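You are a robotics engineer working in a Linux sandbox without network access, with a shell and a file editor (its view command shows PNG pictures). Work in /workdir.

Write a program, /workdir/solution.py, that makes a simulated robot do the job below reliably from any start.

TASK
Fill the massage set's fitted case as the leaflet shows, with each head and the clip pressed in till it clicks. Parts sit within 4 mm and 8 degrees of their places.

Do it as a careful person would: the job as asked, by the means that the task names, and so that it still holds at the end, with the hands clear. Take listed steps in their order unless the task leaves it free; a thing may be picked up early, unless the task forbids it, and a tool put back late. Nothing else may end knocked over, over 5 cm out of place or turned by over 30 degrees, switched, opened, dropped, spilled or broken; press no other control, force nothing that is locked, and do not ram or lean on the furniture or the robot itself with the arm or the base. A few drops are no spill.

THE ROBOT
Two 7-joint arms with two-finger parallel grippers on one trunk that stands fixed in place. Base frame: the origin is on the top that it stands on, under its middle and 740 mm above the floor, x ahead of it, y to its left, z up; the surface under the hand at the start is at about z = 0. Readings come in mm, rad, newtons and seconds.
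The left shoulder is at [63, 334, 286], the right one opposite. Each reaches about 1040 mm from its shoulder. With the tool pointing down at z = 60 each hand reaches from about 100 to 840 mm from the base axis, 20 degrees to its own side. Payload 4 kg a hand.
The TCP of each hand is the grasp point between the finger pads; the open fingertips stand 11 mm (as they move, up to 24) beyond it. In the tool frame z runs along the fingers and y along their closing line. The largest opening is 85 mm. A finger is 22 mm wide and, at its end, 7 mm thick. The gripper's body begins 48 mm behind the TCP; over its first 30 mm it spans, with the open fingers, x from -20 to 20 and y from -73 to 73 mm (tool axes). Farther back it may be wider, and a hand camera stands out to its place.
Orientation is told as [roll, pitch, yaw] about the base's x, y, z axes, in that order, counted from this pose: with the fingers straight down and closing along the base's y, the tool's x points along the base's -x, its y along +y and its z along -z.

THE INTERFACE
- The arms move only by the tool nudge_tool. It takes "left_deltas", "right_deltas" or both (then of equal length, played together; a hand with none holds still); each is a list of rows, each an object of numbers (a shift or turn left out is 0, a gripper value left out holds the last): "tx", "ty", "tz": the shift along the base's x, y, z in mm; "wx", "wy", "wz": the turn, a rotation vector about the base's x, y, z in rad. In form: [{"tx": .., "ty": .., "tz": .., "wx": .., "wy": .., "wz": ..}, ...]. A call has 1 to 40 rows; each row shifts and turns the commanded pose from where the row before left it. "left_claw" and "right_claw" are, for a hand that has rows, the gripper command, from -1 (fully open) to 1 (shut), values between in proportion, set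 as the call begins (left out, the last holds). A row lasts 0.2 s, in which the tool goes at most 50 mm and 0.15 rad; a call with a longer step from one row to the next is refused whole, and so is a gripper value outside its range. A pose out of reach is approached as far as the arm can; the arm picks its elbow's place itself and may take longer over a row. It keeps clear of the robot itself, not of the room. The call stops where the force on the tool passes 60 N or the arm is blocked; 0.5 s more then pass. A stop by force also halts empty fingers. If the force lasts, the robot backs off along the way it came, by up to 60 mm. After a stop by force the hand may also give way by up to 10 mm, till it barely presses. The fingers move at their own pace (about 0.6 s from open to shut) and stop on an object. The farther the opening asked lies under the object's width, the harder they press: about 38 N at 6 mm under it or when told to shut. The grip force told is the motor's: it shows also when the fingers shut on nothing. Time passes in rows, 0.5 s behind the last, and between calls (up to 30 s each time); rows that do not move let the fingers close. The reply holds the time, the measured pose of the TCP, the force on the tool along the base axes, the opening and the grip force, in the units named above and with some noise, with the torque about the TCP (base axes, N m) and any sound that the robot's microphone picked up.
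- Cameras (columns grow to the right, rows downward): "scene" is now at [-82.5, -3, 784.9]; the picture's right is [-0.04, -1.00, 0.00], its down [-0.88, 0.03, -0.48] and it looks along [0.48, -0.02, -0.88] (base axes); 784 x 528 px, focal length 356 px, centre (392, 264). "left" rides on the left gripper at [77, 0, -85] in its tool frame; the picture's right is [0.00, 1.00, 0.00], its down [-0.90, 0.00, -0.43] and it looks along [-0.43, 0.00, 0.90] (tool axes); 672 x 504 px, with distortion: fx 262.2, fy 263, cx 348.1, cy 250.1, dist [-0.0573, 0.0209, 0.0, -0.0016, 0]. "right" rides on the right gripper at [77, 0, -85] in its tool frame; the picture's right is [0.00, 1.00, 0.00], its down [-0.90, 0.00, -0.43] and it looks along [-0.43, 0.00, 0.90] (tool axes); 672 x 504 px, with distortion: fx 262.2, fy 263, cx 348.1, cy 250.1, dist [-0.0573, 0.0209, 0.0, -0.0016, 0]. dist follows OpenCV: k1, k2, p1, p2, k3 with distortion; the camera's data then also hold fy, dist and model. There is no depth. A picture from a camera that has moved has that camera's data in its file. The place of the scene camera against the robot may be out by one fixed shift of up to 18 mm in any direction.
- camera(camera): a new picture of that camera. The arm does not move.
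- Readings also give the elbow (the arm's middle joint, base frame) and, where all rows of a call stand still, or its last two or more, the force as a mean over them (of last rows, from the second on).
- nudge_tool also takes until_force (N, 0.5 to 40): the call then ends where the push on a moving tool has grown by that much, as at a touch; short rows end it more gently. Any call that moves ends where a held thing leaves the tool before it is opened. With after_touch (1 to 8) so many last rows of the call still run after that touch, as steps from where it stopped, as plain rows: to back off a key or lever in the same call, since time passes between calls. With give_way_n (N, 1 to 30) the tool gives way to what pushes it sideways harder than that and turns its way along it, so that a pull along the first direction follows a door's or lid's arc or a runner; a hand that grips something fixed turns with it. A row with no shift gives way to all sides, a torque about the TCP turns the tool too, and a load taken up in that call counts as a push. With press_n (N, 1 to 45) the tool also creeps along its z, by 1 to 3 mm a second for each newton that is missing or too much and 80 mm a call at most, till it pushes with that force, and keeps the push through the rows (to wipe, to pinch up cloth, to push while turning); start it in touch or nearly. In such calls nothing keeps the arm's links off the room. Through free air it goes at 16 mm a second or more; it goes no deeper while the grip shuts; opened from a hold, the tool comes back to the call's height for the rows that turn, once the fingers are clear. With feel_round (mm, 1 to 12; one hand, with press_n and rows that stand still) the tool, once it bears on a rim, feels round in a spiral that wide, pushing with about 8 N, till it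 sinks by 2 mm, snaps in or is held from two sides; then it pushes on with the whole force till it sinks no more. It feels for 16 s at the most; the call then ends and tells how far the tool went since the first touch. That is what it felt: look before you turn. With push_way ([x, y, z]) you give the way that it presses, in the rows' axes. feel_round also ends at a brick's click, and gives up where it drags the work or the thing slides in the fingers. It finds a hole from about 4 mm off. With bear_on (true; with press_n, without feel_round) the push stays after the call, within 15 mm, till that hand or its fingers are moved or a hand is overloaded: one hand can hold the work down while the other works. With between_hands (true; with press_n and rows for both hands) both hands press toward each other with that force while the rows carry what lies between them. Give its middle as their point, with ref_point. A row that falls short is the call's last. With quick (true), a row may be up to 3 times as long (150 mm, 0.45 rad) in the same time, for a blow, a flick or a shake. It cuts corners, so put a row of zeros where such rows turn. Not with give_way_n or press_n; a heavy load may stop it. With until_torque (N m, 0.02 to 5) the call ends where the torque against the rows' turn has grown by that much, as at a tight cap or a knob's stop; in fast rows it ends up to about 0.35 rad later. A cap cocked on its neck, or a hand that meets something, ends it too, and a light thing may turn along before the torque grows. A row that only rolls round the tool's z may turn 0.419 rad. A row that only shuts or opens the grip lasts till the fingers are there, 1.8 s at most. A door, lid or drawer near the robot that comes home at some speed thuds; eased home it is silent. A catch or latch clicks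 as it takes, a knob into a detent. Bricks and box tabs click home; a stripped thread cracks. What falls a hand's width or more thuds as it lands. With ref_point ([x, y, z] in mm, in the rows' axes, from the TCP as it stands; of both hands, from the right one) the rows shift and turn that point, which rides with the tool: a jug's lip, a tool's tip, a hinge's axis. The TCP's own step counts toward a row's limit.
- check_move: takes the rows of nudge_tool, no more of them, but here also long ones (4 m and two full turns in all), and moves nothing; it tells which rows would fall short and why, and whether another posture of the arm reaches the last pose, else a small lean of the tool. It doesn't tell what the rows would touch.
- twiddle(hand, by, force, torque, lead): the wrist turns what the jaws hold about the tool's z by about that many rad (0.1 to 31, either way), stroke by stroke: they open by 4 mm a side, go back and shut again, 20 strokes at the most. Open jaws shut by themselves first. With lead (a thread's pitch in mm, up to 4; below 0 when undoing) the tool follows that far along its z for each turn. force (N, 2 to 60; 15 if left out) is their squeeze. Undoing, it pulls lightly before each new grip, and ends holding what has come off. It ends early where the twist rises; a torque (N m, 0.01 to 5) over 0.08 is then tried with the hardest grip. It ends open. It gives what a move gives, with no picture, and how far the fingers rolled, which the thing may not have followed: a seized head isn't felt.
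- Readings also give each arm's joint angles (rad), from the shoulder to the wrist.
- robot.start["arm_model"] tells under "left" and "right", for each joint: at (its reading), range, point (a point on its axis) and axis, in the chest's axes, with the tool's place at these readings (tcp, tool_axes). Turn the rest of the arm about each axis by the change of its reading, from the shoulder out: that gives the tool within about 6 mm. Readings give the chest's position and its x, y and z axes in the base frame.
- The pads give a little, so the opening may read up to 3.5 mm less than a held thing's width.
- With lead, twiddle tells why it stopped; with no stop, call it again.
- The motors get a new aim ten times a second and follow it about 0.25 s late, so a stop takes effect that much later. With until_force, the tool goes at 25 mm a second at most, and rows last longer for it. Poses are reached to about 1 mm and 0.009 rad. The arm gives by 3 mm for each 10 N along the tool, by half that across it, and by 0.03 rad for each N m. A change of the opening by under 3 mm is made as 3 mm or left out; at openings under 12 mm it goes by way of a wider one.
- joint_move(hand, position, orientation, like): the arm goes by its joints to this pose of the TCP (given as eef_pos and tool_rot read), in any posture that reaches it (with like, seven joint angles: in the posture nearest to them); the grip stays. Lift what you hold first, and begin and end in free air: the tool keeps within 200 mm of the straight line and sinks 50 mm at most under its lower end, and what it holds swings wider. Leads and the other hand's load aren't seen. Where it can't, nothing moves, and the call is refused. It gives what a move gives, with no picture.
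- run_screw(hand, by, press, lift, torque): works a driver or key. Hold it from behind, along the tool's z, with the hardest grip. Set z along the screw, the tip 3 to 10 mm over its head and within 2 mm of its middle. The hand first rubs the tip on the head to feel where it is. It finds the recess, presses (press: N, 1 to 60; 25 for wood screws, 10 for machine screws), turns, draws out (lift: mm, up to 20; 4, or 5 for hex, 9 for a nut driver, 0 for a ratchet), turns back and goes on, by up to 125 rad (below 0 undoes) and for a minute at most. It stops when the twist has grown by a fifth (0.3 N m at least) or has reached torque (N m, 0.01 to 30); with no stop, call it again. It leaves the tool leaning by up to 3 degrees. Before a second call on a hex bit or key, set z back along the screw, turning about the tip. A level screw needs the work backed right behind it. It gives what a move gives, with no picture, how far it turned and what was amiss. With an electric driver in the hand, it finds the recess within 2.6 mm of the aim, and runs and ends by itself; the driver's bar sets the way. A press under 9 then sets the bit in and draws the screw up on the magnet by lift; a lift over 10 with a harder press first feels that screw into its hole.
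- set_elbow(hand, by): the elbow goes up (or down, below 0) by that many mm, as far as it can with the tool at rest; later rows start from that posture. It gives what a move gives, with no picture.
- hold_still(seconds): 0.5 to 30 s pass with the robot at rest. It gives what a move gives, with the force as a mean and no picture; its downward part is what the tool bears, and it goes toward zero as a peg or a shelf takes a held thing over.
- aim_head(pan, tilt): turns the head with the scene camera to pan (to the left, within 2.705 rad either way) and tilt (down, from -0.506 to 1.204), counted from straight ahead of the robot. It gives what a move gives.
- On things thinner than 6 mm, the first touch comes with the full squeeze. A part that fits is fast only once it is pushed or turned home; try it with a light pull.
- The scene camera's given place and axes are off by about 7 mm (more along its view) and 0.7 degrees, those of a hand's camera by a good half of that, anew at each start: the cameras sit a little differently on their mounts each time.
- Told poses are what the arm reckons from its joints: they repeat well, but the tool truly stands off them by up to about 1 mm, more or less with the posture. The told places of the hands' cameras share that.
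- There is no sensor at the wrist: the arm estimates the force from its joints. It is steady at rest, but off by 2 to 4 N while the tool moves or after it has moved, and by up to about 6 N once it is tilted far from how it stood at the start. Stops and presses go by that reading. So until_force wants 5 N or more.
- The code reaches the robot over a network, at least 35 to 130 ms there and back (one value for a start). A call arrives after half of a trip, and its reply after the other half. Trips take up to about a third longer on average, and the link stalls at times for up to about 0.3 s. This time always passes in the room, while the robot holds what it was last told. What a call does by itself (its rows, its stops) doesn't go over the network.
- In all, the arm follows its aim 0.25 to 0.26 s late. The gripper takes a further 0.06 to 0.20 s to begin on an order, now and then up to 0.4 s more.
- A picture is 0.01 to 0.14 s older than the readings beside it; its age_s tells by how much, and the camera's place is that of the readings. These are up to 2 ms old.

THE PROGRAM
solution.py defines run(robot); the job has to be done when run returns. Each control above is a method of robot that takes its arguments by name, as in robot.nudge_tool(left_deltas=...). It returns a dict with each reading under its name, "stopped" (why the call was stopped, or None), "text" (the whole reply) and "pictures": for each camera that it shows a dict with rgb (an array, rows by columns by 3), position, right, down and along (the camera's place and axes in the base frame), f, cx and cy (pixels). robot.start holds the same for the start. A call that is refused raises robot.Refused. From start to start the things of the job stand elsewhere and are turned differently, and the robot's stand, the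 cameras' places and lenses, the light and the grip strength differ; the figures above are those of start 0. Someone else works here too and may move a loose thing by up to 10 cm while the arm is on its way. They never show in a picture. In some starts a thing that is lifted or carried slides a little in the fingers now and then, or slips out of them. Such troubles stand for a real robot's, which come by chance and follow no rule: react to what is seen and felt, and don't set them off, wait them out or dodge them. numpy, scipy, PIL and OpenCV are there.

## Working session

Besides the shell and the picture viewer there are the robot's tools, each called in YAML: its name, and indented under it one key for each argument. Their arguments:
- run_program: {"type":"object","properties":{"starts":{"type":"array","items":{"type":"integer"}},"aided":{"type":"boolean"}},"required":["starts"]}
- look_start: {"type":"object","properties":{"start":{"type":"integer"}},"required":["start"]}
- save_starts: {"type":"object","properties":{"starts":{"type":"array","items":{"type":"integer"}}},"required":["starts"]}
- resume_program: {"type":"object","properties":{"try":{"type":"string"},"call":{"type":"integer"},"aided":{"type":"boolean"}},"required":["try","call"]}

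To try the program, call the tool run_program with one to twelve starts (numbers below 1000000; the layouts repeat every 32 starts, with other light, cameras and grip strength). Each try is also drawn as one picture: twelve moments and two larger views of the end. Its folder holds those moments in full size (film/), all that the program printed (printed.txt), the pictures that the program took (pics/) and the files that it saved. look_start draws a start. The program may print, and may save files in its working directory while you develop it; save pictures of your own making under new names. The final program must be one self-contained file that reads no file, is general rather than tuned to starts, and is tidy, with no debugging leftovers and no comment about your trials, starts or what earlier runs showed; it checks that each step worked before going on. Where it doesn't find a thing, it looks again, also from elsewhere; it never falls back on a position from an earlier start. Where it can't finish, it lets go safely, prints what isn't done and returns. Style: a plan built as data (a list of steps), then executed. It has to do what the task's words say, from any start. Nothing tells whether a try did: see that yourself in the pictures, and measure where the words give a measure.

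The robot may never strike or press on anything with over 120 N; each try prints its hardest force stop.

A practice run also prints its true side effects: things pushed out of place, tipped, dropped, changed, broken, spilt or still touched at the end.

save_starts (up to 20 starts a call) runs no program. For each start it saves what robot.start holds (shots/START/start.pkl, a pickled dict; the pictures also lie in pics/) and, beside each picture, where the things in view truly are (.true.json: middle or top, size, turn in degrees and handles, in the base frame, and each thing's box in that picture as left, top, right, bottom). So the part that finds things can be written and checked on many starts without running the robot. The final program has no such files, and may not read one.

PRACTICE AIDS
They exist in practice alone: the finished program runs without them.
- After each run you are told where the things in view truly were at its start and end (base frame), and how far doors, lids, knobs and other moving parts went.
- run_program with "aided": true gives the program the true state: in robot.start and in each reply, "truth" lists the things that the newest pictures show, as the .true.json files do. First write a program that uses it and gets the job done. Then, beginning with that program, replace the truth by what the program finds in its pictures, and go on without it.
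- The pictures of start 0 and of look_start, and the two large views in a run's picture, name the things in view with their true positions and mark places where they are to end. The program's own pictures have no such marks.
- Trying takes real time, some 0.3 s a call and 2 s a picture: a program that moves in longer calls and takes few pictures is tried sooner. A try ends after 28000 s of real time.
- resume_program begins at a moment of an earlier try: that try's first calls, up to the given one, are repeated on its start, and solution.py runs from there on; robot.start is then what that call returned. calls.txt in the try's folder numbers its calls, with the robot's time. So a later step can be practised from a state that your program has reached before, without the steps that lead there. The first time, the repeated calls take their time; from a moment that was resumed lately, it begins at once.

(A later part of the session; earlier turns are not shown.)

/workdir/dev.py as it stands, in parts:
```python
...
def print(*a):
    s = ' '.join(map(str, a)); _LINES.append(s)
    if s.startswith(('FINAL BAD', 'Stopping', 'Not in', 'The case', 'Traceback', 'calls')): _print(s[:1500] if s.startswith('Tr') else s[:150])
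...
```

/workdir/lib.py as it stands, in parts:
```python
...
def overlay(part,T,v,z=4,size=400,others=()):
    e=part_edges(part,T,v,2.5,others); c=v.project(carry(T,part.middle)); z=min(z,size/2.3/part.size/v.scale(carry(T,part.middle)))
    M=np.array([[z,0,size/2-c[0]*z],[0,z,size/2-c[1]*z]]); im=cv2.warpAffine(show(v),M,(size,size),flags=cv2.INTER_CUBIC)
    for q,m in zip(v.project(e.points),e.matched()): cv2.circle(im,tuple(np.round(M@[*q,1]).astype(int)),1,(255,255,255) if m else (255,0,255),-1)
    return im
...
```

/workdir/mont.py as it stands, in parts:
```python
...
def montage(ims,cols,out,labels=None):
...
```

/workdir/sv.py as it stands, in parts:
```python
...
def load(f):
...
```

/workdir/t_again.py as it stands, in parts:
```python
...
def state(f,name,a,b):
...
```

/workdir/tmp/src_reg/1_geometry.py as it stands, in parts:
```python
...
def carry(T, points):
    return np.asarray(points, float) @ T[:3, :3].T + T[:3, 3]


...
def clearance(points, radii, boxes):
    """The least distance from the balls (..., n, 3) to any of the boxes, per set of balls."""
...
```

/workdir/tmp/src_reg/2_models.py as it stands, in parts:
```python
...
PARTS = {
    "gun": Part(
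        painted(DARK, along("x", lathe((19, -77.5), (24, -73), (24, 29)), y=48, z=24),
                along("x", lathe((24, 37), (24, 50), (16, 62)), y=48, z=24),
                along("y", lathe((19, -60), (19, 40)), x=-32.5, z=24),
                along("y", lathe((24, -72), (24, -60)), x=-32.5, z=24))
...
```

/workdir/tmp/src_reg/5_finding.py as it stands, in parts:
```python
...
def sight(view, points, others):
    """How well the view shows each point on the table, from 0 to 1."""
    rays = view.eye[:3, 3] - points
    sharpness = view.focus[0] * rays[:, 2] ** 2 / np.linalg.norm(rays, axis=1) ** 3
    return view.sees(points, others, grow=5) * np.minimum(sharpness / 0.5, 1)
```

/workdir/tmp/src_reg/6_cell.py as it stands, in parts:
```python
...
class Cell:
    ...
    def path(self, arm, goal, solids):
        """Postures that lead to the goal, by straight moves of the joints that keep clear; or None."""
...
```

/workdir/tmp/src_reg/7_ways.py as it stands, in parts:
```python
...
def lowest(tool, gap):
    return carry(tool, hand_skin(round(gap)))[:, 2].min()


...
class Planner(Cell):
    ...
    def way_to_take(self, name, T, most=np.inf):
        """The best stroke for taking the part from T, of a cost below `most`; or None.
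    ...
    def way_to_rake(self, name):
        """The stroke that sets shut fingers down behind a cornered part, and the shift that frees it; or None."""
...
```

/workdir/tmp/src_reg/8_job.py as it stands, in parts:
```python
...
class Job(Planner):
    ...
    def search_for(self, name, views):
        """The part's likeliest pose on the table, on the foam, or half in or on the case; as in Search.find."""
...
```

```bash
cd /workdir && cat src/8_job.py
```

```text
# ---------------------------------------------------------------------------- the job

# How far a thing may be off, in mm along and in degrees about the axes.
IN_THE_HAND = np.array([1.5, 1, 1, 2, 3, 2])  # a held part, in the tool's axes
SLIPPED = np.array([8, 1.5, 8, 5, 25, 5])
SEEN_CLOSE = np.array([5, 5, 0.7, 0.15, 0.15, 2])  # the case, as one camera sees it
FALLEN = np.array([20, 20, 6, 10, 10, 20])  # a part that may lean on something
TOUCH, TAMP, PRESSES = 10, 18, (24, 30, 36)  # N
GIVE, SPLAY = 1.1, 0.24  # the most that the arm gives way upward (mm for each N), and the share of it outward
SEATED, LEANS, ENTERED = 2.5, 6, 9  # the heights over its seat up to which a part is right down, level, past the rim
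TOLERANCE = 4
SLID = 25  # how much lower a part may hang that the fingers have caught again by a thinner end
CLEAR = 200  # the height from which on a hand is out of the way
MOVES_PER_STEP = 30


class Job(Planner):
    def __init__(self, robot):
        super().__init__(robot)
        self.done = []
        self.taken = set()  # the parts that have been in a hand
        self.lost = {}  # where each missing part was last
        self.stood_high = []  # a part's name for each time that it was not right down
        self.way_out = {}  # for a hand that is down among things, the free pose from which it went in

    # ------------------------------------------------------------------------ seeing

    def take_stock(self):
        views = self.survey()
        search = Search(views, self.scenery())
        for name in sorted(PARTS, key=lambda name: -PARTS[name].size):
            measure = partial(fit_part, others=search.others)
            worth, T = search.find(PARTS[name], PARTS[name].rests[:1], 0, measure, self.in_workplace)
            if worth:
                self.poses[name] = T
                if DARK in PARTS[name].colours:
                    search = Search(views, self.scenery() + self.parts())
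        self.clutter = Search(views, self.scenery() + self.parts()).clutter()

    def lose(self, name, why):
        self.lost[name] = carry(self.poses.pop(name), PARTS[name].middle)
        raise Trouble(f"the {name} {why}")

    def doubt(self, name):
        self.awkward.add(name)
        self.failed.clear()
        self.lose(name, "can't be taken from where it seems to lie")

    def search_for(self, name, views):
        """The part's likeliest pose on the table, on the foam, or half in or on the case; as in Search.find."""
        part, case, backs = PARTS[name], CASE_BOX.moved(self.case), self.walls + self.leaflets
        known, darks = backs + self.parts(), self.darks()
        strange = self.clutter if name in self.taken else []  # it stood there while the part was elsewhere
        measure = partial(fit_part, others=[*known, case], darks=darks, slack=FALLEN)
        beside = Search(views, [*known, case])
        above = Search(views, known + darks if DARK in part.colours else backs + self.parts(but=DARK))
        rests = part.rests + part.leans
        on_table = beside.find(part, rests, 0, measure,
                               lambda spot: self.in_workplace(spot) and clearance(spot[None], 0, strange) > 0)
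        on_case = [above.find(part, rests, FOAM_TOP, measure, self.over_case),
                   above.find(part, rests, FLOOR + 4, measure, lambda spot: case.distance(spot) < part.size)]
        likely = 1 if name in self.taken else 0.5  # hardly anything but a drop gets a part onto the case
        return max(on_table, *[(worth * likely, T) for worth, T in on_case], key=lambda option: option[0])

    def find_again(self, name):
        """Looks for a missing part where it was and then all over, till it has been seen from close by."""
        part, spot, circled = PARTS[name], self.lost.get(name), []
        self.call("hold_still", seconds=1.5)
        views = [self.look(camera) for camera in self.fixes]
        for k in range(6):
            if spot is None:
                views += self.look_over(views, self.table_points(), wanted=2 + k, most=5)
            else:
                close = []
                for arm in sorted(self.arms.values(), key=lambda arm: np.linalg.norm(arm.points[1] - spot)):
                    close += self.circle(arm, spot * (1, 1, 0), (170,), most=3 - len(close))
                views += close
                circled.append(spot)
            views.append(self.look("scene"))
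            worth, T = self.search_for(name, views)
            spot = carry(T, part.middle) if worth else None
            if worth and any(np.hypot(*(spot - other)[:2]) < 90 for other in circled):
                if worth > 0.35 - 0.06 * k:  # the longer nothing better turns up, the less it takes
                    self.poses[name] = T
                    self.clutter = [b for b in self.clutter if np.hypot(*(b.frame[:2, 3] - spot[:2])) > part.size]
                    return
                spot = None
        raise DeadEnd(f"the {name} is not in sight")

    def refit(self, stroke, share):
        """Measures where the part lies, with the camera of the hand that is about to take it."""
        name = stroke.load.name
        if self.is_in_place(name):  # its pocket holds it
            return self.poses[name]
        found = fit_part(PARTS[name], self.poses[name], [self.look(stroke.arm.side)], self.parts(but=name),
                         self.darks(but=name), reaches=(9, 7, 5, 3, 2, 2))
        if found.total < 20:  # too little of its outline could show; the grip will tell
            return self.poses[name]
        if not found.good(share, 15):
            self.failed.append(stroke)
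            self.lose(name, "is not where it was")
        self.poses[name] = found.pose
        return found.pose

    def case_in(self, view, arm):
        """The case's pose as this view shows it. If it has been moved, all in it has moved along."""
        others = self.parts() + (arm.load.boxes(arm.tool) if arm.load else [])
        found = fit_case(self.case, [view], others, slack=SEEN_CLOSE)
        if found.total < 15:
            return self.case
        if found.share > 0.55 and apart(found.pose, self.case)[0] < 4:
            return found.pose
        self.withdraw(arm)
        case = self.find_case_anew([self.look("scene"), self.look(arm.side)])[0]
        for name in filter(self.is_in_place, self.poses):
            self.poses[name] = case @ inverse(self.case) @ self.poses[name]
        self.case = case
        raise Trouble("the case is not where it was")

    def check_grip(self, arm):
        if not arm.has_slipped():
            return
        name, T, place = arm.load.name, arm.tool @ arm.load.pose, self.place_of(arm.load.name)
        if arm.gap > EMPTY:
            arm.load = Load(name, inverse(arm.tool) @ shift(z=-SLID) @ T, arm.gap, askew=True)
            raise Trouble(f"the {name} has slid down in the fingers")
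        self.poses[name], arm.load = T, None
        if PARTS[name].tops and PARTS[name].dark and np.hypot(*(T - place)[:2, 3]) < 8:
            self.poses[name] = place
            raise Trouble(f"the {name} slipped out over its pocket")
        self.lose(name, "slipped out of the fingers")

    def check_load(self, arm, views):
        """Makes sure that the load is still held, and measures in the views how it sits in the hand."""
        self.check_grip(arm)
        T, frame = arm.tool @ arm.load.pose, arm.tool @ shift(z=10)
        measure = partial(fit_part, PARTS[arm.load.name], views=views, darks=self.darks(), frame=frame)
        best, refined = measure(T, reaches=()), measure(T, slack=IN_THE_HAND)
        if len(views) > 1 or refined.share > best.share + 0.05:
            best = refined
        if not best.good(0.55, 15):
            guesses = [frame @ shift(z=z) @ turn("y", pitch) @ inverse(frame) @ T
                       for pitch, z in product(range(-45, 46, 15), (0, 6))]
            slipped = max((measure(guess, reaches=(14, 10, 7, 5, 3, 2, 2), slack=SLIPPED) for guess in guesses),
                          key=lambda found: found.share * found.count - sum(apart(found.pose, T)) / 2)
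            if slipped.share > best.share + 0.12 and slipped.count > best.count:
                best = slipped
        arm.load.pose = inverse(arm.tool) @ best.pose

    def check_seat(self, name):
        """Feels with a fingertip whether a part that has been laid in is right down in its pocket."""
        for spot in PARTS[name].tops:
            if stroke := self.way_to_touch(name, spot):
                self.go_to_start(stroke)
                self.set_out(stroke, stroke.end)
                if not self.feel(stroke.arm, shift(z=-15) @ stroke.end):
                    self.lose(name, "is not in its pocket")
                if stroke.arm.tool[2, 3] - stroke.end[2, 3] > SEATED:
                    self.press(stroke.arm, TAMP, sink=8)
                high = stroke.arm.tool[2, 3] - stroke.end[2, 3]
                self.withdraw(stroke.arm)
                if high > (SEATED if self.stood_high.count(name) < 2 else TOLERANCE):
                    self.stood_high.append(name)
                    self.poses[name] = shift(z=high * 0.6) @ self.poses[name]
                    if high > LEANS and self.stood_high.count(name) % 2 != PARTS[name].dark:
                        self.lose(name, "seems to lean in its pocket")
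                    raise Trouble(f"the {name} stands {high:.0f} mm too high")
                if high < -SEATED:
                    self.lose(name, "is not in its pocket")
        self.done.append(name)

    # ------------------------------------------------------------------------ handling

    def go_to_start(self, stroke):
        if not stroke.arm.load and abs(stroke.arm.gap - stroke.opening) > 3:
            self.set_fingers(stroke.arm, stroke.opening)
        with self.relying_on(stroke):
            self.travel(stroke.arm, stroke.postures[0], stroke.postures[1:])

    @contextmanager
    def relying_on(self, stroke):
        """Where the arms don't get to the stroke, another one is chosen next."""
        try:
            yield
        except Trouble:
            if not any(arm.has_slipped() for arm in self.arms.values()):
                self.failed.append(stroke)
            raise

    def give_up_on(self, stroke, why):
        self.failed.append(stroke)
        raise Trouble(f"the {stroke.arm.side} hand {why} the {stroke.load.name}")

    def set_out(self, stroke, end):
        """Makes sure that the stroke's end is in reach, and notes the way back from it."""
        rows = rows_between(stroke.arm.aim, end, 25)
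        if "fall short" in self.call("check_move", **{f"{stroke.arm.side}_deltas": rows})["text"]:
            self.give_up_on(stroke, "falls short with")
        self.way_out[stroke.arm.side] = stroke.start[:3, 3] - stroke.end[:3, 3] + end[:3, 3]

    def withdraw(self, arm):
        """Takes the hand back to the free place from which it went in."""
        if arm.side in self.way_out:
            way = self.way_out[arm.side] - arm.aim[:3, 3]
            self.slide(arm, pose(way / 4) @ arm.aim, step=8)
            self.slide(arm, pose(way * 3 / 4) @ arm.aim)
            del self.way_out[arm.side]

    def grip(self, stroke, end):
        """Shuts the fingers, with the tool about at `end`; that centres the part between them."""
        arm, load = stroke.arm, copy.copy(stroke.load)
        self.set_fingers(arm, 0)
        if load.askew and arm.gap > EMPTY:
            load.width = arm.gap
        if not load.width - 5 < arm.gap < load.width + 3:
            self.set_fingers(arm, stroke.opening)
            self.give_up_on(stroke, "got no proper grip on")
        load.pose = pose(carry(inverse(arm.tool), end[:3, 3]) * (1, 0, 1)) @ load.pose
        arm.load = load

    def let_go(self, stroke, T):
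        """Opens the fingers and leaves the load at pose T."""
        self.set_fingers(stroke.arm, stroke.opening)
        self.poses[stroke.load.name], stroke.arm.load = T, None

    def pick(self, stroke):
        arm, name, planned = stroke.arm, stroke.load.name, self.poses[stroke.load.name]
        self.go_to_start(stroke)
        end = self.refit(stroke, 0.55) @ inverse(planned) @ stroke.end
        if not within(end, stroke.end, 5, 6):
            return
        end[2, 3] = stroke.end[2, 3]
        self.set_out(stroke, end)
        self.feel(arm, end)
        if not within(self.refit(stroke, 0.35) @ inverse(planned) @ stroke.end, end, 9, 8):
            raise Trouble(f"the {name} has moved")
        if not within(arm.tool, end, 3, 3):
            self.give_up_on(stroke, "met something on its way to")
        self.grip(stroke, end)
        del self.poses[name]
        self.taken.add(name)
        self.withdraw(arm)

    def hand_over(self, giving, taking):
        giver, taker = giving.arm, taking.arm
        offset = inverse(giving.end @ giver.load.pose) @ taking.end
        if abs(taker.gap - taking.opening) > 3:
            self.set_fingers(taker, taking.opening)
        with self.relying_on(taking):
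            self.travel(giver, giving.postures[1])
            self.travel(taker, taking.postures[0], meeting=True)
        self.check_load(giver, [self.look(taker.side), self.look(giver.side)])
        end = giver.tool @ giver.load.pose @ offset
        if not within(end, taking.end, 8, 8):
            return
        self.set_out(taking, end)
        self.slide(taker, end @ shift(z=-40))
        self.feel(taker, end)
        self.check_grip(giver)
        if not within(taker.tool, end, 3, 3):
            self.give_up_on(taking, "met something on its way to")
        self.grip(taking, end)
        del self.way_out[taker.side]
        self.set_fingers(giver, giving.opening)
        giver.load, self.way_out[giver.side] = None, giving.start[:3, 3]
        self.withdraw(giver)
        self.check_load(taker, [self.look(taker.side), self.look(giver.side)])

    def set_down(self, stroke):
        arm, name, T = stroke.arm, stroke.load.name, stroke.end @ stroke.load.pose
        self.go_to_start(stroke)
        self.check_load(arm, [self.look(arm.side)])
        end = T @ inverse(arm.load.pose)
        if not within(end, stroke.end, 8, 8):
            return
        self.set_out(stroke, end)
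        self.feel(arm, shift(z=-8 - SLID * arm.load.askew) @ end)
        self.check_grip(arm)
        self.let_go(stroke, shift(z=-carry(T, PARTS[name].cloud)[:, 2].min()) @ T)
        self.withdraw(arm)
        if stroke.load.askew or all(angle_between(T[2, :3], rest[2, :3]) > 5 for rest in PARTS[name].rests):
            self.lose(name, "may have tipped over")

    def rake(self, stroke, sweep):
        """Pushes a part that no hand can get hold of out into the open."""
        arm, name = stroke.arm, stroke.load.name
        self.go_to_start(stroke)
        self.set_out(stroke, stroke.end)
        if self.feel(arm, stroke.end):
            self.give_up_on(stroke, "met something beside")
        self.feel(arm, pose(sweep) @ stroke.end)
        self.withdraw(arm)
        self.poses[name] = pose(sweep) @ self.poses[name]
        self.lose(name, "has been pushed out of its corner")

    def miss(self, stroke, why):
        """Notes that the load, as it is held now, did not go in by that stroke."""
        self.check_grip(stroke.arm)
        stroke.arm.load.misses += (stroke.end,)
        raise Trouble(f"the {stroke.load.name} {why}")

    def line_up(self, stroke, place):
        """Brings the load just over its place, steering by the hand's camera; tells whether it got there."""
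        arm, above = stroke.arm, shift(z=FOAM_TOP + 5 - FLOOR)
        view = self.look(arm.side)
        self.check_load(arm, [view])
        end = self.case_in(view, arm) @ place @ inverse(arm.load.pose)
        if not within(end, stroke.end, 8, 8):
            return False
        self.set_out(stroke, end)
        self.slide(arm, shift(z=85) @ end)
        if self.feel(arm, above @ end):
            self.miss(stroke, "met something on its way in")
        for _ in range(3):
            wanted = above @ self.case_in(self.look(arm.side), arm) @ place @ inverse(arm.load.pose)
            close = within(wanted @ arm.load.pose, arm.tool @ arm.load.pose, 1, 1)
            self.slide(arm, wanted @ inverse(arm.tool) @ arm.aim)
            if close:
                break
        return True

    def height(self, arm):
        """How much farther the load can be lowered into its pocket."""
        self.check_grip(arm)
        return min((arm.tool @ arm.load.pose)[2, 3] - FLOOR, lowest(arm.tool, arm.gap) - FOAM_TOP)

    def lower_in(self, stroke, snug):
        """Lowers the load into its pocket; where it stops too high, the hand feels round for the opening."""
        arm = stroke.arm
        allowed = ENTERED if snug else 0 if stroke.load.name in self.stood_high else SEATED
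        self.feel(arm, shift(z=-self.height(arm) - 12) @ arm.aim, force=TOUCH, step=3)
        if self.height(arm) > allowed and not self.clicked:
            start = arm.aim
            self.nudge(arm, [{}] * 2, press_n=TOUCH, feel_round=4, push_way=[0, 0, -1])
            arm.aim, way = arm.tool, (arm.tool - start)[:3, 3]
            if snug and self.height(arm) < ENTERED and np.hypot(*way[:2]) > 2.5:  # it would lean in its hole
                self.feel(arm, pose(np.r_[1.5 * unit(way[:2]), way[2]]) @ start)
        if self.height(arm) > ENTERED and not self.clicked:
            self.miss(stroke, "stays on the rim")

    def press(self, arm, force, sink):
        """Pushes straight down on something that may sink by that much, and eases off again."""
        start, inward = arm.aim, unit((arm.points[1] - arm.aim[:3, 3]) * (1, 1, 0))
        self.feel(arm, pose(force * GIVE * (SPLAY * inward - UP) - sink * UP) @ start, force=force, step=2)
        eased = shift(z=arm.tool[2, 3] - start[2, 3]) @ start
        self.nudge(arm, rows_between(arm.aim, eased, 8))
        arm.aim = eased

    def press_home(self, stroke):
        """Presses ever harder till the load clicks, lifting it a little between the tries."""
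        arm = stroke.arm
        for force in PRESSES:
            self.press(arm, force, sink=max(self.height(arm), 2))
            if self.clicked:
                return
            self.feel(arm, shift(z=3) @ arm.aim)
        self.miss(stroke, "does not click")

    def put_in(self, action, stroke):
        name, place = stroke.load.name, inverse(self.case) @ stroke.end @ stroke.load.pose
        self.go_to_start(stroke)
        if not self.line_up(stroke, place):
            return
        self.clicked = False
        self.lower_in(stroke, snug=action == "press")
        if action == "press":
            self.press_home(stroke)
        self.let_go(stroke, self.place_of(name))
        if self.clicked and action == "press":
            self.done.append(name)
        self.withdraw(stroke.arm)

    # ------------------------------------------------------------------------ the steps

    def advance(self, action, name):
        """Takes the part one move nearer to its place."""
        for arm in self.arms.values():
            self.withdraw(arm)
            self.check_grip(arm)
        arm = next((arm for arm in self.arms.values() if arm.load), None)
        holding = arm and arm.load.name == name and not arm.load.askew
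        if arm is None and name not in self.poses:
            self.find_again(name)
        elif arm is None and action == "lay" and within(self.poses[name], self.place_of(name), 1, 1):
            self.check_seat(name)
        elif arm is None and len(self.failed) > 2 and name not in self.awkward:
            self.doubt(name)
        elif arm is None and (stroke := self.way_to_take(name, self.poses[name])):
            self.pick(stroke)
        elif holding and (stroke := self.way_in(arm, arm.load)):
            self.put_in(action, stroke)
        elif holding and (strokes := self.way_across(arm, arm.load)):
            self.hand_over(*strokes)
        elif arm and (stroke := self.way_to_set_down(arm, arm.load)):
            self.set_down(stroke)
        elif self.failed:
            self.failed.clear()
        elif arm is None and name not in self.awkward:
            self.doubt(name)
        elif arm is None and (stroke := self.way_to_make_room(name)):
            self.pick(stroke)
        elif arm is None and (raking := self.way_to_rake(name)):
            self.rake(*raking)
        else:
            raise DeadEnd(f"there is no way on for the {name}")

    def carry_out(self, action, name):
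        self.failed.clear()
        for _ in range(MOVES_PER_STEP):
            try:
                self.advance(action, name)
            except Trouble as trouble:
                print(f"{name}: {trouble}")
            if name in self.done:
                return
        raise DeadEnd(f"the {name} did not go in")

    def stand_down(self):
        """Lays down whatever is still held and takes the hands clear."""
        for arm, _ in product(self.arms.values(), range(4)):
            try:
                self.withdraw(arm)
                self.check_grip(arm)
                if arm.load:
                    self.set_down(self.way_to_set_down(arm, arm.load) or self.way_straight_down(arm))
                elif arm.tool[2, 3] < CLEAR:
                    self.park(arm, [])
            except Trouble as trouble:
                print(trouble)


def run(robot):
    job = Job(robot)
    try:
        job.take_stock()
        for action, name in PLAN:
            job.carry_out(action, name)
    except (Trouble, DeadEnd) as reason:
        print(f"Stopping: {reason}.")
    job.stand_down()
    missing = [name for _, name in PLAN if name not in job.done]
    print(f"Not in the case: {', '.join(missing)}." if missing else "The case is filled.")
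```

View /workdir/runs/042_start9/film.png

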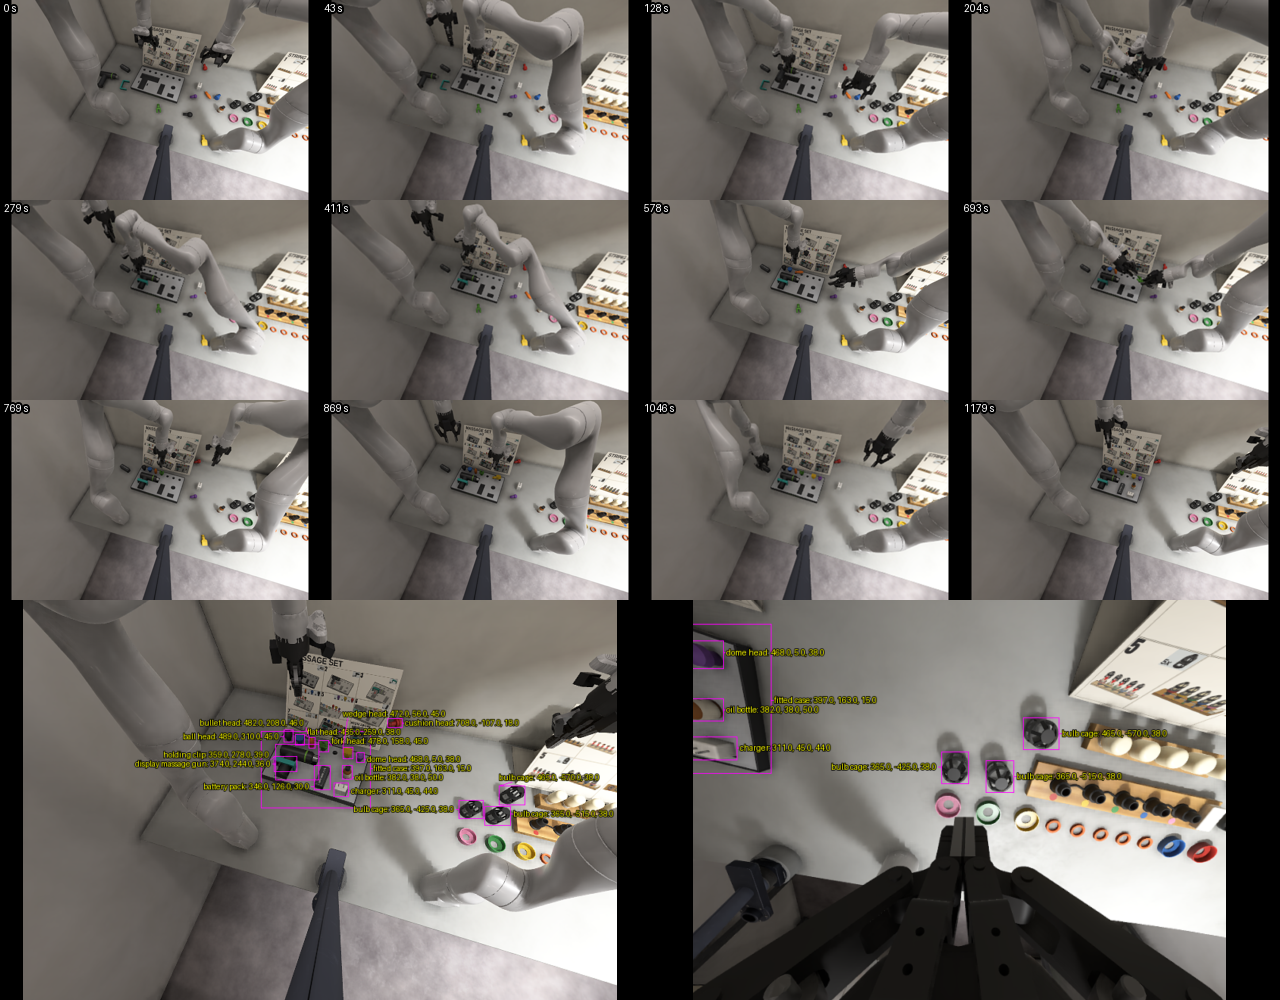

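```bash
cd /workdir && pkill xargs; pkill -f reg_one; cat src/6_cell.py
```

```text
# ---------------------------------------------------------------------------- moving about

TABLE = box((-300, 1200), (-1500, 1500), (-100, 0))
ROW_KEYS = ("tx", "ty", "tz", "wx", "wy", "wz")


def rows_between(A, B, step):
    """Equal rows that take the tool from pose A to pose B, each `step` mm long at the most."""
    change = np.r_[B[:3, 3] - A[:3, 3], Rotation.from_matrix(B[:3, :3] @ A[:3, :3].T).as_rotvec()]
    count = int(max(np.linalg.norm(change[:3]) / step, np.linalg.norm(change[3:]) / 0.1)) + 1
    return [dict(zip(ROW_KEYS, (change / count).tolist()))] * count


def tucked(joints):
    """The posture with the same bearing and roll whose hand hangs high over the table."""
    return np.array([joints[0] + 0.7 * joints[2], 0.15, 0, 1.55, 0, 1.44, joints[6]])


class Cell:
    """The robot in its room: what is known to stand where, and moves that keep clear of it."""

    def __init__(self, robot):
        self.robot = robot
        self.arms = {side: Arm(side, robot.start) for side in ("left", "right")}
        self.fixes = {camera: np.eye(4) for camera in ("scene", *self.arms)}
        self.latest = {}  # the newest view of each camera
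        self.case, self.poses = None, {}
        self.walls, self.leaflets = [], []
        self.clicked = False
        self.failed = []  # strokes that went wrong
        self.awkward = set()  # the parts that no hand could get at in the usual way
        self.chance = np.random.default_rng(0)
        self.clutter = [box((-300, 1200), (-1500, 1500), (0, 90))]  # till the table has been looked over

    def other(self, arm):
        return self.arms["right" if arm.side == "left" else "left"]

    def parts(self, but=None):
        """The boxes of the parts that lie about, but for one part or for the pieces of one colour."""
        return [b.moved(T) for name, T in self.poses.items()
                for b, (_, colour) in zip(PARTS[name].boxes, PARTS[name].pieces) if but not in (name, colour)]

    def darks(self, but=None):
        """The dark things, before which a dark outline does not show."""
        return [b.moved(self.case) for b in CASE_DARKS] + [
            b.moved(T) for name, T in self.poses.items() if name != but and DARK in PARTS[name].colours
            for b in PARTS[name].boxes]

    def place_of(self, name):
        return self.case @ PARTS[name].place

    def is_in_place(self, name):
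        return within(self.poses[name], self.place_of(name), 9, 1)

    def over_case(self, point):
        return (np.abs(carry(inverse(self.case), point)) < CASE_BOX.half)[:2].all()

    def in_workplace(self, point):
        """Whether the point is on the table, and not among the things of the job to the right."""
        return point[0] > -60 and point[1] > self.case[1, 3] - 700 and clearance(point[None], 0, STAND) > 5

    def scenery(self):
        return self.walls + self.leaflets + [CASE_BOX.moved(self.case)]

    def solids(self, but=None):
        return [TABLE, *STAND, *self.scenery(), *self.clutter, *self.parts(but)]

    def call(self, control, **arguments):
        try:
            reply = getattr(self.robot, control)(**arguments)
        except self.robot.Refused as refusal:
            raise Trouble(f"{control} was refused: {refusal}") from refusal
        if "left_eef_pos" in reply:
            for arm in self.arms.values():
                arm.read(reply)
        self.clicked |= any(sound in str(reply.get("heard")) for sound in ("snap", "click"))
        return reply

    def view(self, camera, picture):
        blockers = STAND + [b for arm in self.arms.values() for b in arm.boxes(arm.joints, arm.gap)]
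        self.latest[camera] = View(picture, camera, self.fixes[camera], blockers)
        return self.latest[camera]

    def look(self, camera):
        return self.view(camera, self.call("camera", camera=camera)["pictures"][camera])

    def foresee(self, arm, tool):
        """The view that the arm's camera would have with the tool at that pose."""
        view = copy.copy(self.latest[arm.side])
        view.eye = tool @ arm.mount @ self.fixes[arm.side]
        view.blockers = STAND + [b.moved(tool) for b in hand_boxes(round(arm.gap))]
        return view

    def nudge(self, arm, rows, **options):
        return self.call("nudge_tool", **{f"{arm.side}_deltas": rows}, **options)

    def set_fingers(self, arm, opening):
        """Opens or shuts the fingers and waits till they are there."""
        self.nudge(arm, [{}] * 5, **{f"{arm.side}_claw": float(np.clip(1 - 2 * opening / OPEN, -1, 1))})

    def slide(self, arm, target, step=30):
        """Moves the tool straight to the target through free air."""
        for _ in range(2):
            reply = self.nudge(arm, rows_between(arm.aim, target, step))
            distance, angle = apart(arm.tool, target)
            arm.aim = target if distance < 1.5 and angle < 1 and not reply["stopped"] else arm.tool
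            if reply["stopped"]:
                raise Trouble(f"the {arm.side} hand was stopped: {reply['stopped']}")
            if arm.aim is target:
                return
        if distance > 3 or angle > 2:
            raise Trouble(f"the {arm.side} hand fell short by {distance:.0f} mm and {angle:.0f} degrees")

    def feel(self, arm, target, force=8, step=5):
        """Moves the tool straight towards the target till it touches something; tells whether it did."""
        way = unit(target[:3, 3] - arm.aim[:3, 3])
        touched = bool(self.nudge(arm, rows_between(arm.aim, target, step), until_force=force)["stopped"])
        arm.aim = pose(touched * ((arm.tool - target)[:3, 3] @ way) * way) @ target
        return touched

    def room(self, arm, joints, solids):
        """How far the whole arm with its load stays from the solids, for each row of joint angles."""
        return np.minimum(arm.room(joints, solids) - 5, hand_room(arm.forward(joints)[0], arm.gap, solids, arm.load))

    def path(self, arm, goal, solids):
        """Postures that lead to the goal, by straight moves of the joints that keep clear; or None."""
        ends = np.array([arm.joints, goal])
        least = self.room(arm, ends, solids) - 2
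        stops = [*ends, *map(tucked, ends), tucked(ends.mean(0)), *arm.passed[-4:]]
        for joints, tool in zip(ends, arm.forward(ends)[0]):
            for way in (shift(z=90), shift(-60, 0, 180), pose(-80 * tool[:3, 2])):
                raised, there = arm.solve(way @ tool, joints[None])
                stops += list(raised[there])
            folded = tucked(joints) + (0, -0.45, 0, 0.65, 0, 0, 0)  # here the wrist has room to swing round
            swing = int(np.abs(joints - folded)[4:].max() / 1.2)
            stops += list(np.linspace(np.r_[folded[:4], joints[4:]], folded, 2 * swing))
        scatter = self.chance.uniform(-1, 1, (14, 7)) * (0.8, 0.4, 0.5, 0.4, 0.5, 0.4, 1)
        stops = np.vstack([stops, tucked(ends.mean(0)) + scatter])
        usable = np.r_[True, True, (arm.leeway(stops[2:]) > 0.1) & (self.room(arm, stops[2:], solids) > 20)]
        stops = stops[usable]

        def free(a, b):
            joints = np.linspace(a, b, int((np.abs(b - a) @ (24, 24, 16, 16, 12, 12, 5))) + 3)
            line = arm.forward(joints)[0][:, :3, 3]
            way = unit(line[-1] - line[0])
            if (np.linalg.norm(np.cross(line - line[0], way), axis=1).max() > 170
                    or line[:, 2].min() < min(line[0, 2], line[-1, 2]) - 35):
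                return False
            away = np.linalg.norm(line[:, None] - arm.forward(ends)[0][:, :3, 3], axis=2)
            return (self.room(arm, joints, solids) >= np.minimum((least + 0.08 * away).min(1), 18)).all()

        queue, settled = [(0.0, [0])], set()
        while queue:
            cost, trail = heapq.heappop(queue)
            if trail[-1] in settled or (len(trail) > 1 and not free(*stops[trail[-2:]])):
                continue
            if trail[-1] == 1:
                return stops[trail[1:]]
            settled.add(trail[-1])
            for k in set(range(len(stops))) - settled:
                heapq.heappush(queue, (cost + 1 + np.abs(stops[k] - stops[trail[-1]]).max(), trail + [k]))
        return None

    def follow(self, arm, postures, splits=2):
        """Moves the joints straight from posture to posture; a move that is refused is tried in halves."""
        for joints, tool in zip(postures, arm.forward(postures)[0]):
            arm.passed.append(arm.joints)
            try:
                reply = self.call("joint_move", hand=arm.side, position=tool[:3, 3].tolist(), like=joints.tolist(),
                                  orientation=Rotation.from_matrix((tool @ DOWN)[:3, :3]).as_euler("xyz").tolist())
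            except Trouble:
                if not splits:
                    raise
                self.follow(arm, np.linspace(arm.joints, joints, 3)[1:], splits - 1)
                continue
            arm.aim = arm.tool if reply["stopped"] else tool
            if reply["stopped"] or apart(arm.tool, tool)[0] > 10:
                raise Trouble(f"the {arm.side} arm did not get through: {reply['stopped']}")

    def park(self, arm, keep_free):
        """Takes the arm to a high place, away from the boxes."""
        solids = self.solids() + self.other(arm).boxes()
        places = np.array([tucked(arm.joints)] * 60)
        places[:, [0, 1, 6]] = list(product(-arm.sign * np.array([-0.3, 0, 0.3, 0.6, 1.0]), (0.15, -0.2),
                                            (arm.joints[6], -2.4, -1.2, 0, 1.2, 2.4)))
        places[:, 5] -= places[:, 1] - 0.15
        room = self.room(arm, places, keep_free)
        costs = np.abs(places - arm.joints) @ (1, 1, 0, 0, 0, 0, 1) + (40 - room) / 4
        for k in np.argsort(costs):
            if room[k] > 5 and self.room(arm, places[k:k + 1], solids)[0] > 20:
                postures = self.path(arm, places[k], solids)
                if postures is not None:
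                    return self.follow(arm, postures)
        raise Trouble(f"the {arm.side} arm can't get out of the way")

    def travel(self, arm, goal, beyond=(), meeting=False):
        """Takes the arm to a posture. The other arm first makes way for it and for the postures beyond."""
        other, solids = self.other(arm), self.solids()
        ends = np.array([goal, *beyond])
        postures = None
        if meeting or self.room(arm, ends, other.boxes()).min() > 25:
            postures = self.path(arm, goal, solids + other.boxes())
        if postures is None and not meeting:
            alone = self.path(arm, goal, solids)
            if alone is not None:
                trail = np.vstack([arm.joints, alone, ends])
                trail = np.vstack([np.linspace(a, b, 4) for a, b in zip(trail, trail[1:])])
                self.park(other, [b for joints in trail for b in arm.boxes(joints, arm.gap, arm.load)])
                postures = self.path(arm, goal, solids + other.boxes())
        if postures is None:
            raise Trouble(f"there is no free way for the {arm.side} arm")
        self.follow(arm, postures)

    def easiest(self, arm, tool, solids, room=15):
        """The most convenient posture for that pose of the tool as (cost, joints), or None."""
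        postures = arm.postures(tool)
        if not len(postures):
            return None
        free = arm.room(postures, solids)
        costs = (0.3 * np.abs(postures - arm.joints).max(1) + 0.8 * np.abs(postures[:, 2]) + (40 - free) / 15
                 + 4 * np.maximum(0.3 - arm.leeway(postures), 0) + 4 * np.clip(0.4 - postures[:, 5], 0, 1))
        k = np.argmin(costs + 100 * (free < room))
        return (costs[k], postures[k]) if free[k] >= room else None

    def vantages(self, arm, tools):
        """Those of the tool's poses that the arm can safely take, each as (cost, joints, tool)."""
        solids = self.solids()
        for tool in tools:
            if hand_room([tool], arm.gap, solids, arm.load)[0] > 30:
                found = self.easiest(arm, tool, solids, 25)
                if found:
                    yield (*found, tool)

    # ------------------------------------------------------------------------ getting to know the room

    def find_case_anew(self, views):
        """Finds the case in the views, or else with the head turned."""
        for k, pan in enumerate([None] * len(views) + [0, 0.4, -0.4]):
            if pan is not None:
                self.call("aim_head", pan=pan, tilt=1.1)
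            view = views[k] if pan is None else self.look("scene")
            found = find_case(view, self.parts() if self.poses else ())
            if found.good(0.6, 120):
                return levelled(found.pose), view
        raise Trouble("the case is not in sight")

    def take_bearings(self, views, margin):
        """Calibrates the cameras on the case, then finds the leaflets and the walls."""
        self.case, fixes = calibrate(self.case, views)
        self.fixes.update(fixes)
        feet = find_leaflets(views, [b.frame @ inverse(LEAFLET_BOX.frame) for b in self.leaflets])
        self.leaflets = [Box(foot @ LEAFLET_BOX.frame, LEAFLET_BOX.half, margin) for foot in feet]
        back, left = find_walls(views, self.leaflets + [CASE_BOX.moved(self.case)])
        self.walls = [box((back - margin - 3, back + 900), (-1500, 1500), (0, 1500)),
                      box((-500, 1500), (left - margin - 3, left + 900), (0, 1500))]

    def circle(self, arm, middle, heights, most):
        """Views of a place from up to four sides, from those heights in turn."""
        homeward = unit((arm.points[1] - middle) * (1, 1, 0))
        views, sides = [], [0, 1, 2, 3]
        while sides and len(views) < most:
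            options = []
            for side, aside in product(sides, (0, 80, -80, 160, 240)):
                spot = middle + homeward * aside + (0, 0, heights[side % len(heights)])
                for cost, joints, _ in self.vantages(arm, [pose(spot) @ turn("z", 90 * side) @ DOWN]):
                    options.append((cost + abs(aside) / 50, side, joints))
            if not options:
                break
            _, side, joints = min(options, key=lambda option: option[0])
            sides.remove(side)
            with suppress(Trouble):
                self.travel(arm, joints)
                views.append(self.look(arm.side))
        return views

    def look_over(self, views, points, wanted, most):
        """Further views, each from where it adds most, till the points have been seen well enough."""
        others = self.leaflets + self.walls
        lack = wanted - sum(sight(view, points, others) for view in views) * np.ones(len(points))
        tools = [shift(x, y, 260) @ turn("z", yaw) @ turn("y", -lean) @ DOWN for x, y, yaw, lean in
                 product(range(140, 620, 110), range(-660, 700, 120), range(0, 360, 90), (0, 20))]
        tools = [T for T in tools if np.linalg.norm(points - T[:3, 3], axis=1).min() < 400]
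        options = [(arm, joints, sight(self.foresee(arm, tool), points, others)) for arm in self.arms.values()
                   for _, joints, tool in self.vantages(arm, [T for T in tools if T[1, 3] * arm.sign > -100])]
        more = []
        while options and len(more) < most:
            gains = [np.minimum(shown, np.maximum(lack, 0)) @ np.maximum(lack, 0)
                     / (6 + np.abs(joints - arm.joints).max()) for arm, joints, shown in options]
            if max(gains) < 0.001 * len(points):
                break
            arm, joints, _ = options.pop(int(np.argmax(gains)))
            with suppress(Trouble):
                self.travel(arm, joints)
                more.append(self.look(arm.side))
                lack -= sight(more[-1], points, others)
        return more

    def table_points(self):
        """Points all over the free table, as far as the hands reach."""
        ys = np.arange(min(self.case[1, 3] - 620, -680), 800, 30)
        points = np.array(list(product(range(30, 760, 30), ys, [15])), float)
        return points[clearance(points[:, None], 0, self.scenery() + STAND) > 15]

    def survey(self):
        views = [self.view(camera, picture) for camera, picture in self.robot.start["pictures"].items()]
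        self.case, view = self.find_case_anew(sorted(views, key=lambda view: view.camera != "scene"))
        views += [view] * (view not in views)
        self.take_bearings(views, margin=12)
        for arm in self.arms.values():
            views += self.circle(arm, self.case[:3, 3], (170, 240), most=4)
        self.take_bearings(views, margin=2)
        views += self.look_over(views, self.table_points(), wanted=2, most=8)
        views.append(self.look("scene"))
        self.take_bearings(views, margin=0)
        return views
```

```bash
cd /workdir && cat > tmp/g9.py <<'EOF'
import sys; sys.path.insert(0,'/workdir')
from t_again import *
f,name,a,b='042_start9','cushion',410,421
fn=f'/workdir/tmp/st2_{f}_{name}.pkl'
j,V,t=state(f,name,a,b)
print(t)
if os.path.exists(fn): T=pickle.load(open(fn,'rb'))
else: w,T=j.search_for(name,V); pickle.dump(T,open(fn,'wb'))
p=PARTS[name]; j.poses[name]=T
skin=carry(T,p.skin)
np.set_printoptions(precision=1,suppress=True)
for nm,bs in (('walls',j.walls),('leaflets',j.leaflets),('clutter',j.clutter)):
    for b_ in bs:
        d=clearance(skin,0,[b_])
        if d<150: print(nm,round(float(d)),b_.frame[:3,3],b_.frame[:3,0],getattr(b_,'half',None))
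for k in range(2):
    t0=time.time(); s=j.way_to_take(name,T)
    print(None if s is None else (s.arm.side,round(s.cost,1),round(s.load.width),round(s.opening),s.load.askew,'low',round(lowest(s.end,s.load.width)),s.end[:3,2]),round(time.time()-t0),'s',flush=True)
    if s: break
    j.awkward.add(name)
t0=time.time(); print(j.way_to_rake(name), time.time()-t0)
ims=[overlay(p,T,v,size=480) for v in sorted(V,key=lambda v:-sight(v,carry(T,p.middle)[None],())[0])[:4]]
montage(ims,2,'tmp/a.png')
EOF
timeout 500 python tmp/g9.py
```

```text
{'name': 'cushion head', 'centre': [708.0, -107.0, 18.0], 'size': [35.0, 35.0, 58.0], 'yaw': -146.0, 'tilt': 90, 'foot_top_z': [-7.0, 42.0]}Traceback (most recent call last):
  File "/workdir/tmp/g9.py", line 7, in <module>
    if os.path.exists(fn): T=pickle.load(open(fn,'rb'))
       ^^
NameError: name 'os' is not defined. Did you forget to import 'os'?
```

```bash
cd /workdir && sed -i '1s/import sys;/import sys,os;/' tmp/g9.py && timeout 500 python tmp/g9.py
```

```text
{'name': 'cushion head', 'centre': [708.0, -107.0, 18.0], 'size': [35.0, 35.0, 58.0], 'yaw': -146.0, 'tilt': 90, 'foot_top_z': [-7.0, 42.0]}
walls 1 [1192.5    0.   750. ] [1. 0. 0.] [ 451.5 1500.   750. ]
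walls 40 [ 500.  1144.5  750. ] [1. 0. 0.] [1000.   451.5  750. ]
leaflets 9 [680.7 144.7 104.4] [ 0.9  0.  -0.5] [ 65. 212. 150.]
leaflets 40 [ 672.4 -817.4  104.1] [ 0.9  0.  -0.5] [ 65. 212. 150.]
clutter 40 [ 704. -586.   16.] [1. 0. 0.] [24. 18. 16.]
clutter 40 [ 494. -696.   16.] [0. 1. 0.] [32. 42. 16.]
clutter 40 [ 468. -568.   16.] [0. 1. 0.] [28. 28. 16.]
clutter 40 [ 366. -426.   16.] [0. 1. 0.] [30. 26. 16.]
clutter 40 [ 366.8 -511.3   16. ] [1.  0.2 0. ] [27.3 31.2 16. ]
clutter 40 [ 372. -656.   16.] [0. 1. 0.] [72. 44. 16.]
clutter 40 [ 262. -686.   16.] [0. 1. 0.] [22. 18. 16.]
clutter 40 [ 267.4 -428.2   16. ] [0.9 0.3 0. ] [31.2 26.8 16. ]
clutter 40 [ 266. -518.   16.] [0. 1. 0.] [30. 30. 16.]
clutter 40 [ 268. -612.   16.] [0. 1. 0.] [32. 32. 16.]
clutter 40 [ 686. -582.   31.] [1. 0. 0.] [14. 10. 31.]
clutter 40 [ 478. -688.   31.] [0. 1. 0.] [28. 34. 31.]
clutter 40 [ 465.8 -570.5   31. ] [0.9 0.4 0. ] [26.3 28.5 31. ]
clutter 40 [ 366. -422.   31.] [0. 1. 0.] [30. 26. 31.]
clutter 40 [ 364.4 -514.6   31. ] [0.9 0.5 0. ] [27. 29. 31.]
clutter 40 [ 368. -654.   31.] [0. 1. 0.] [66. 36. 31.]
clutter 40 [ 269. -425.   31.] [0.7 0.7 0. ] [12.5 16.7 31. ]
clutter 40 [ 268. -526.   31.] [0.7 0.7 0. ] [25.2 25.2 31. ]
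clutter 40 [ 271. -613.   31.] [0.7 0.7 0. ] [28.  26.6 31. ]
clutter 40 [ 464. -682.   45.] [0. 1. 0.] [26. 28. 45.]
clutter 40 [ 456. -568.   45.] [0. 1. 0.] [24. 28. 45.]
clutter 40 [ 364.4 -425.9   45. ] [1.  0.2 0. ] [21.3 21.7 45. ]
clutter 40 [ 363.2 -520.4   45. ] [0.9 0.4 0. ] [26.4 25.5 45. ]
clutter 40 [ 362. -650.   45.] [0. 1. 0.] [58. 30. 45.]
clutter 40 [ 272. -534.   45.] [0.7 0.7 0. ] [19.6 19.6 45. ]
clutter 40 [ 272.3 -614.1   45. ] [0.2 1.  0. ] [25.7 17.8 45. ]
None 2 s
None 2 s
None 8.6473548412323
```

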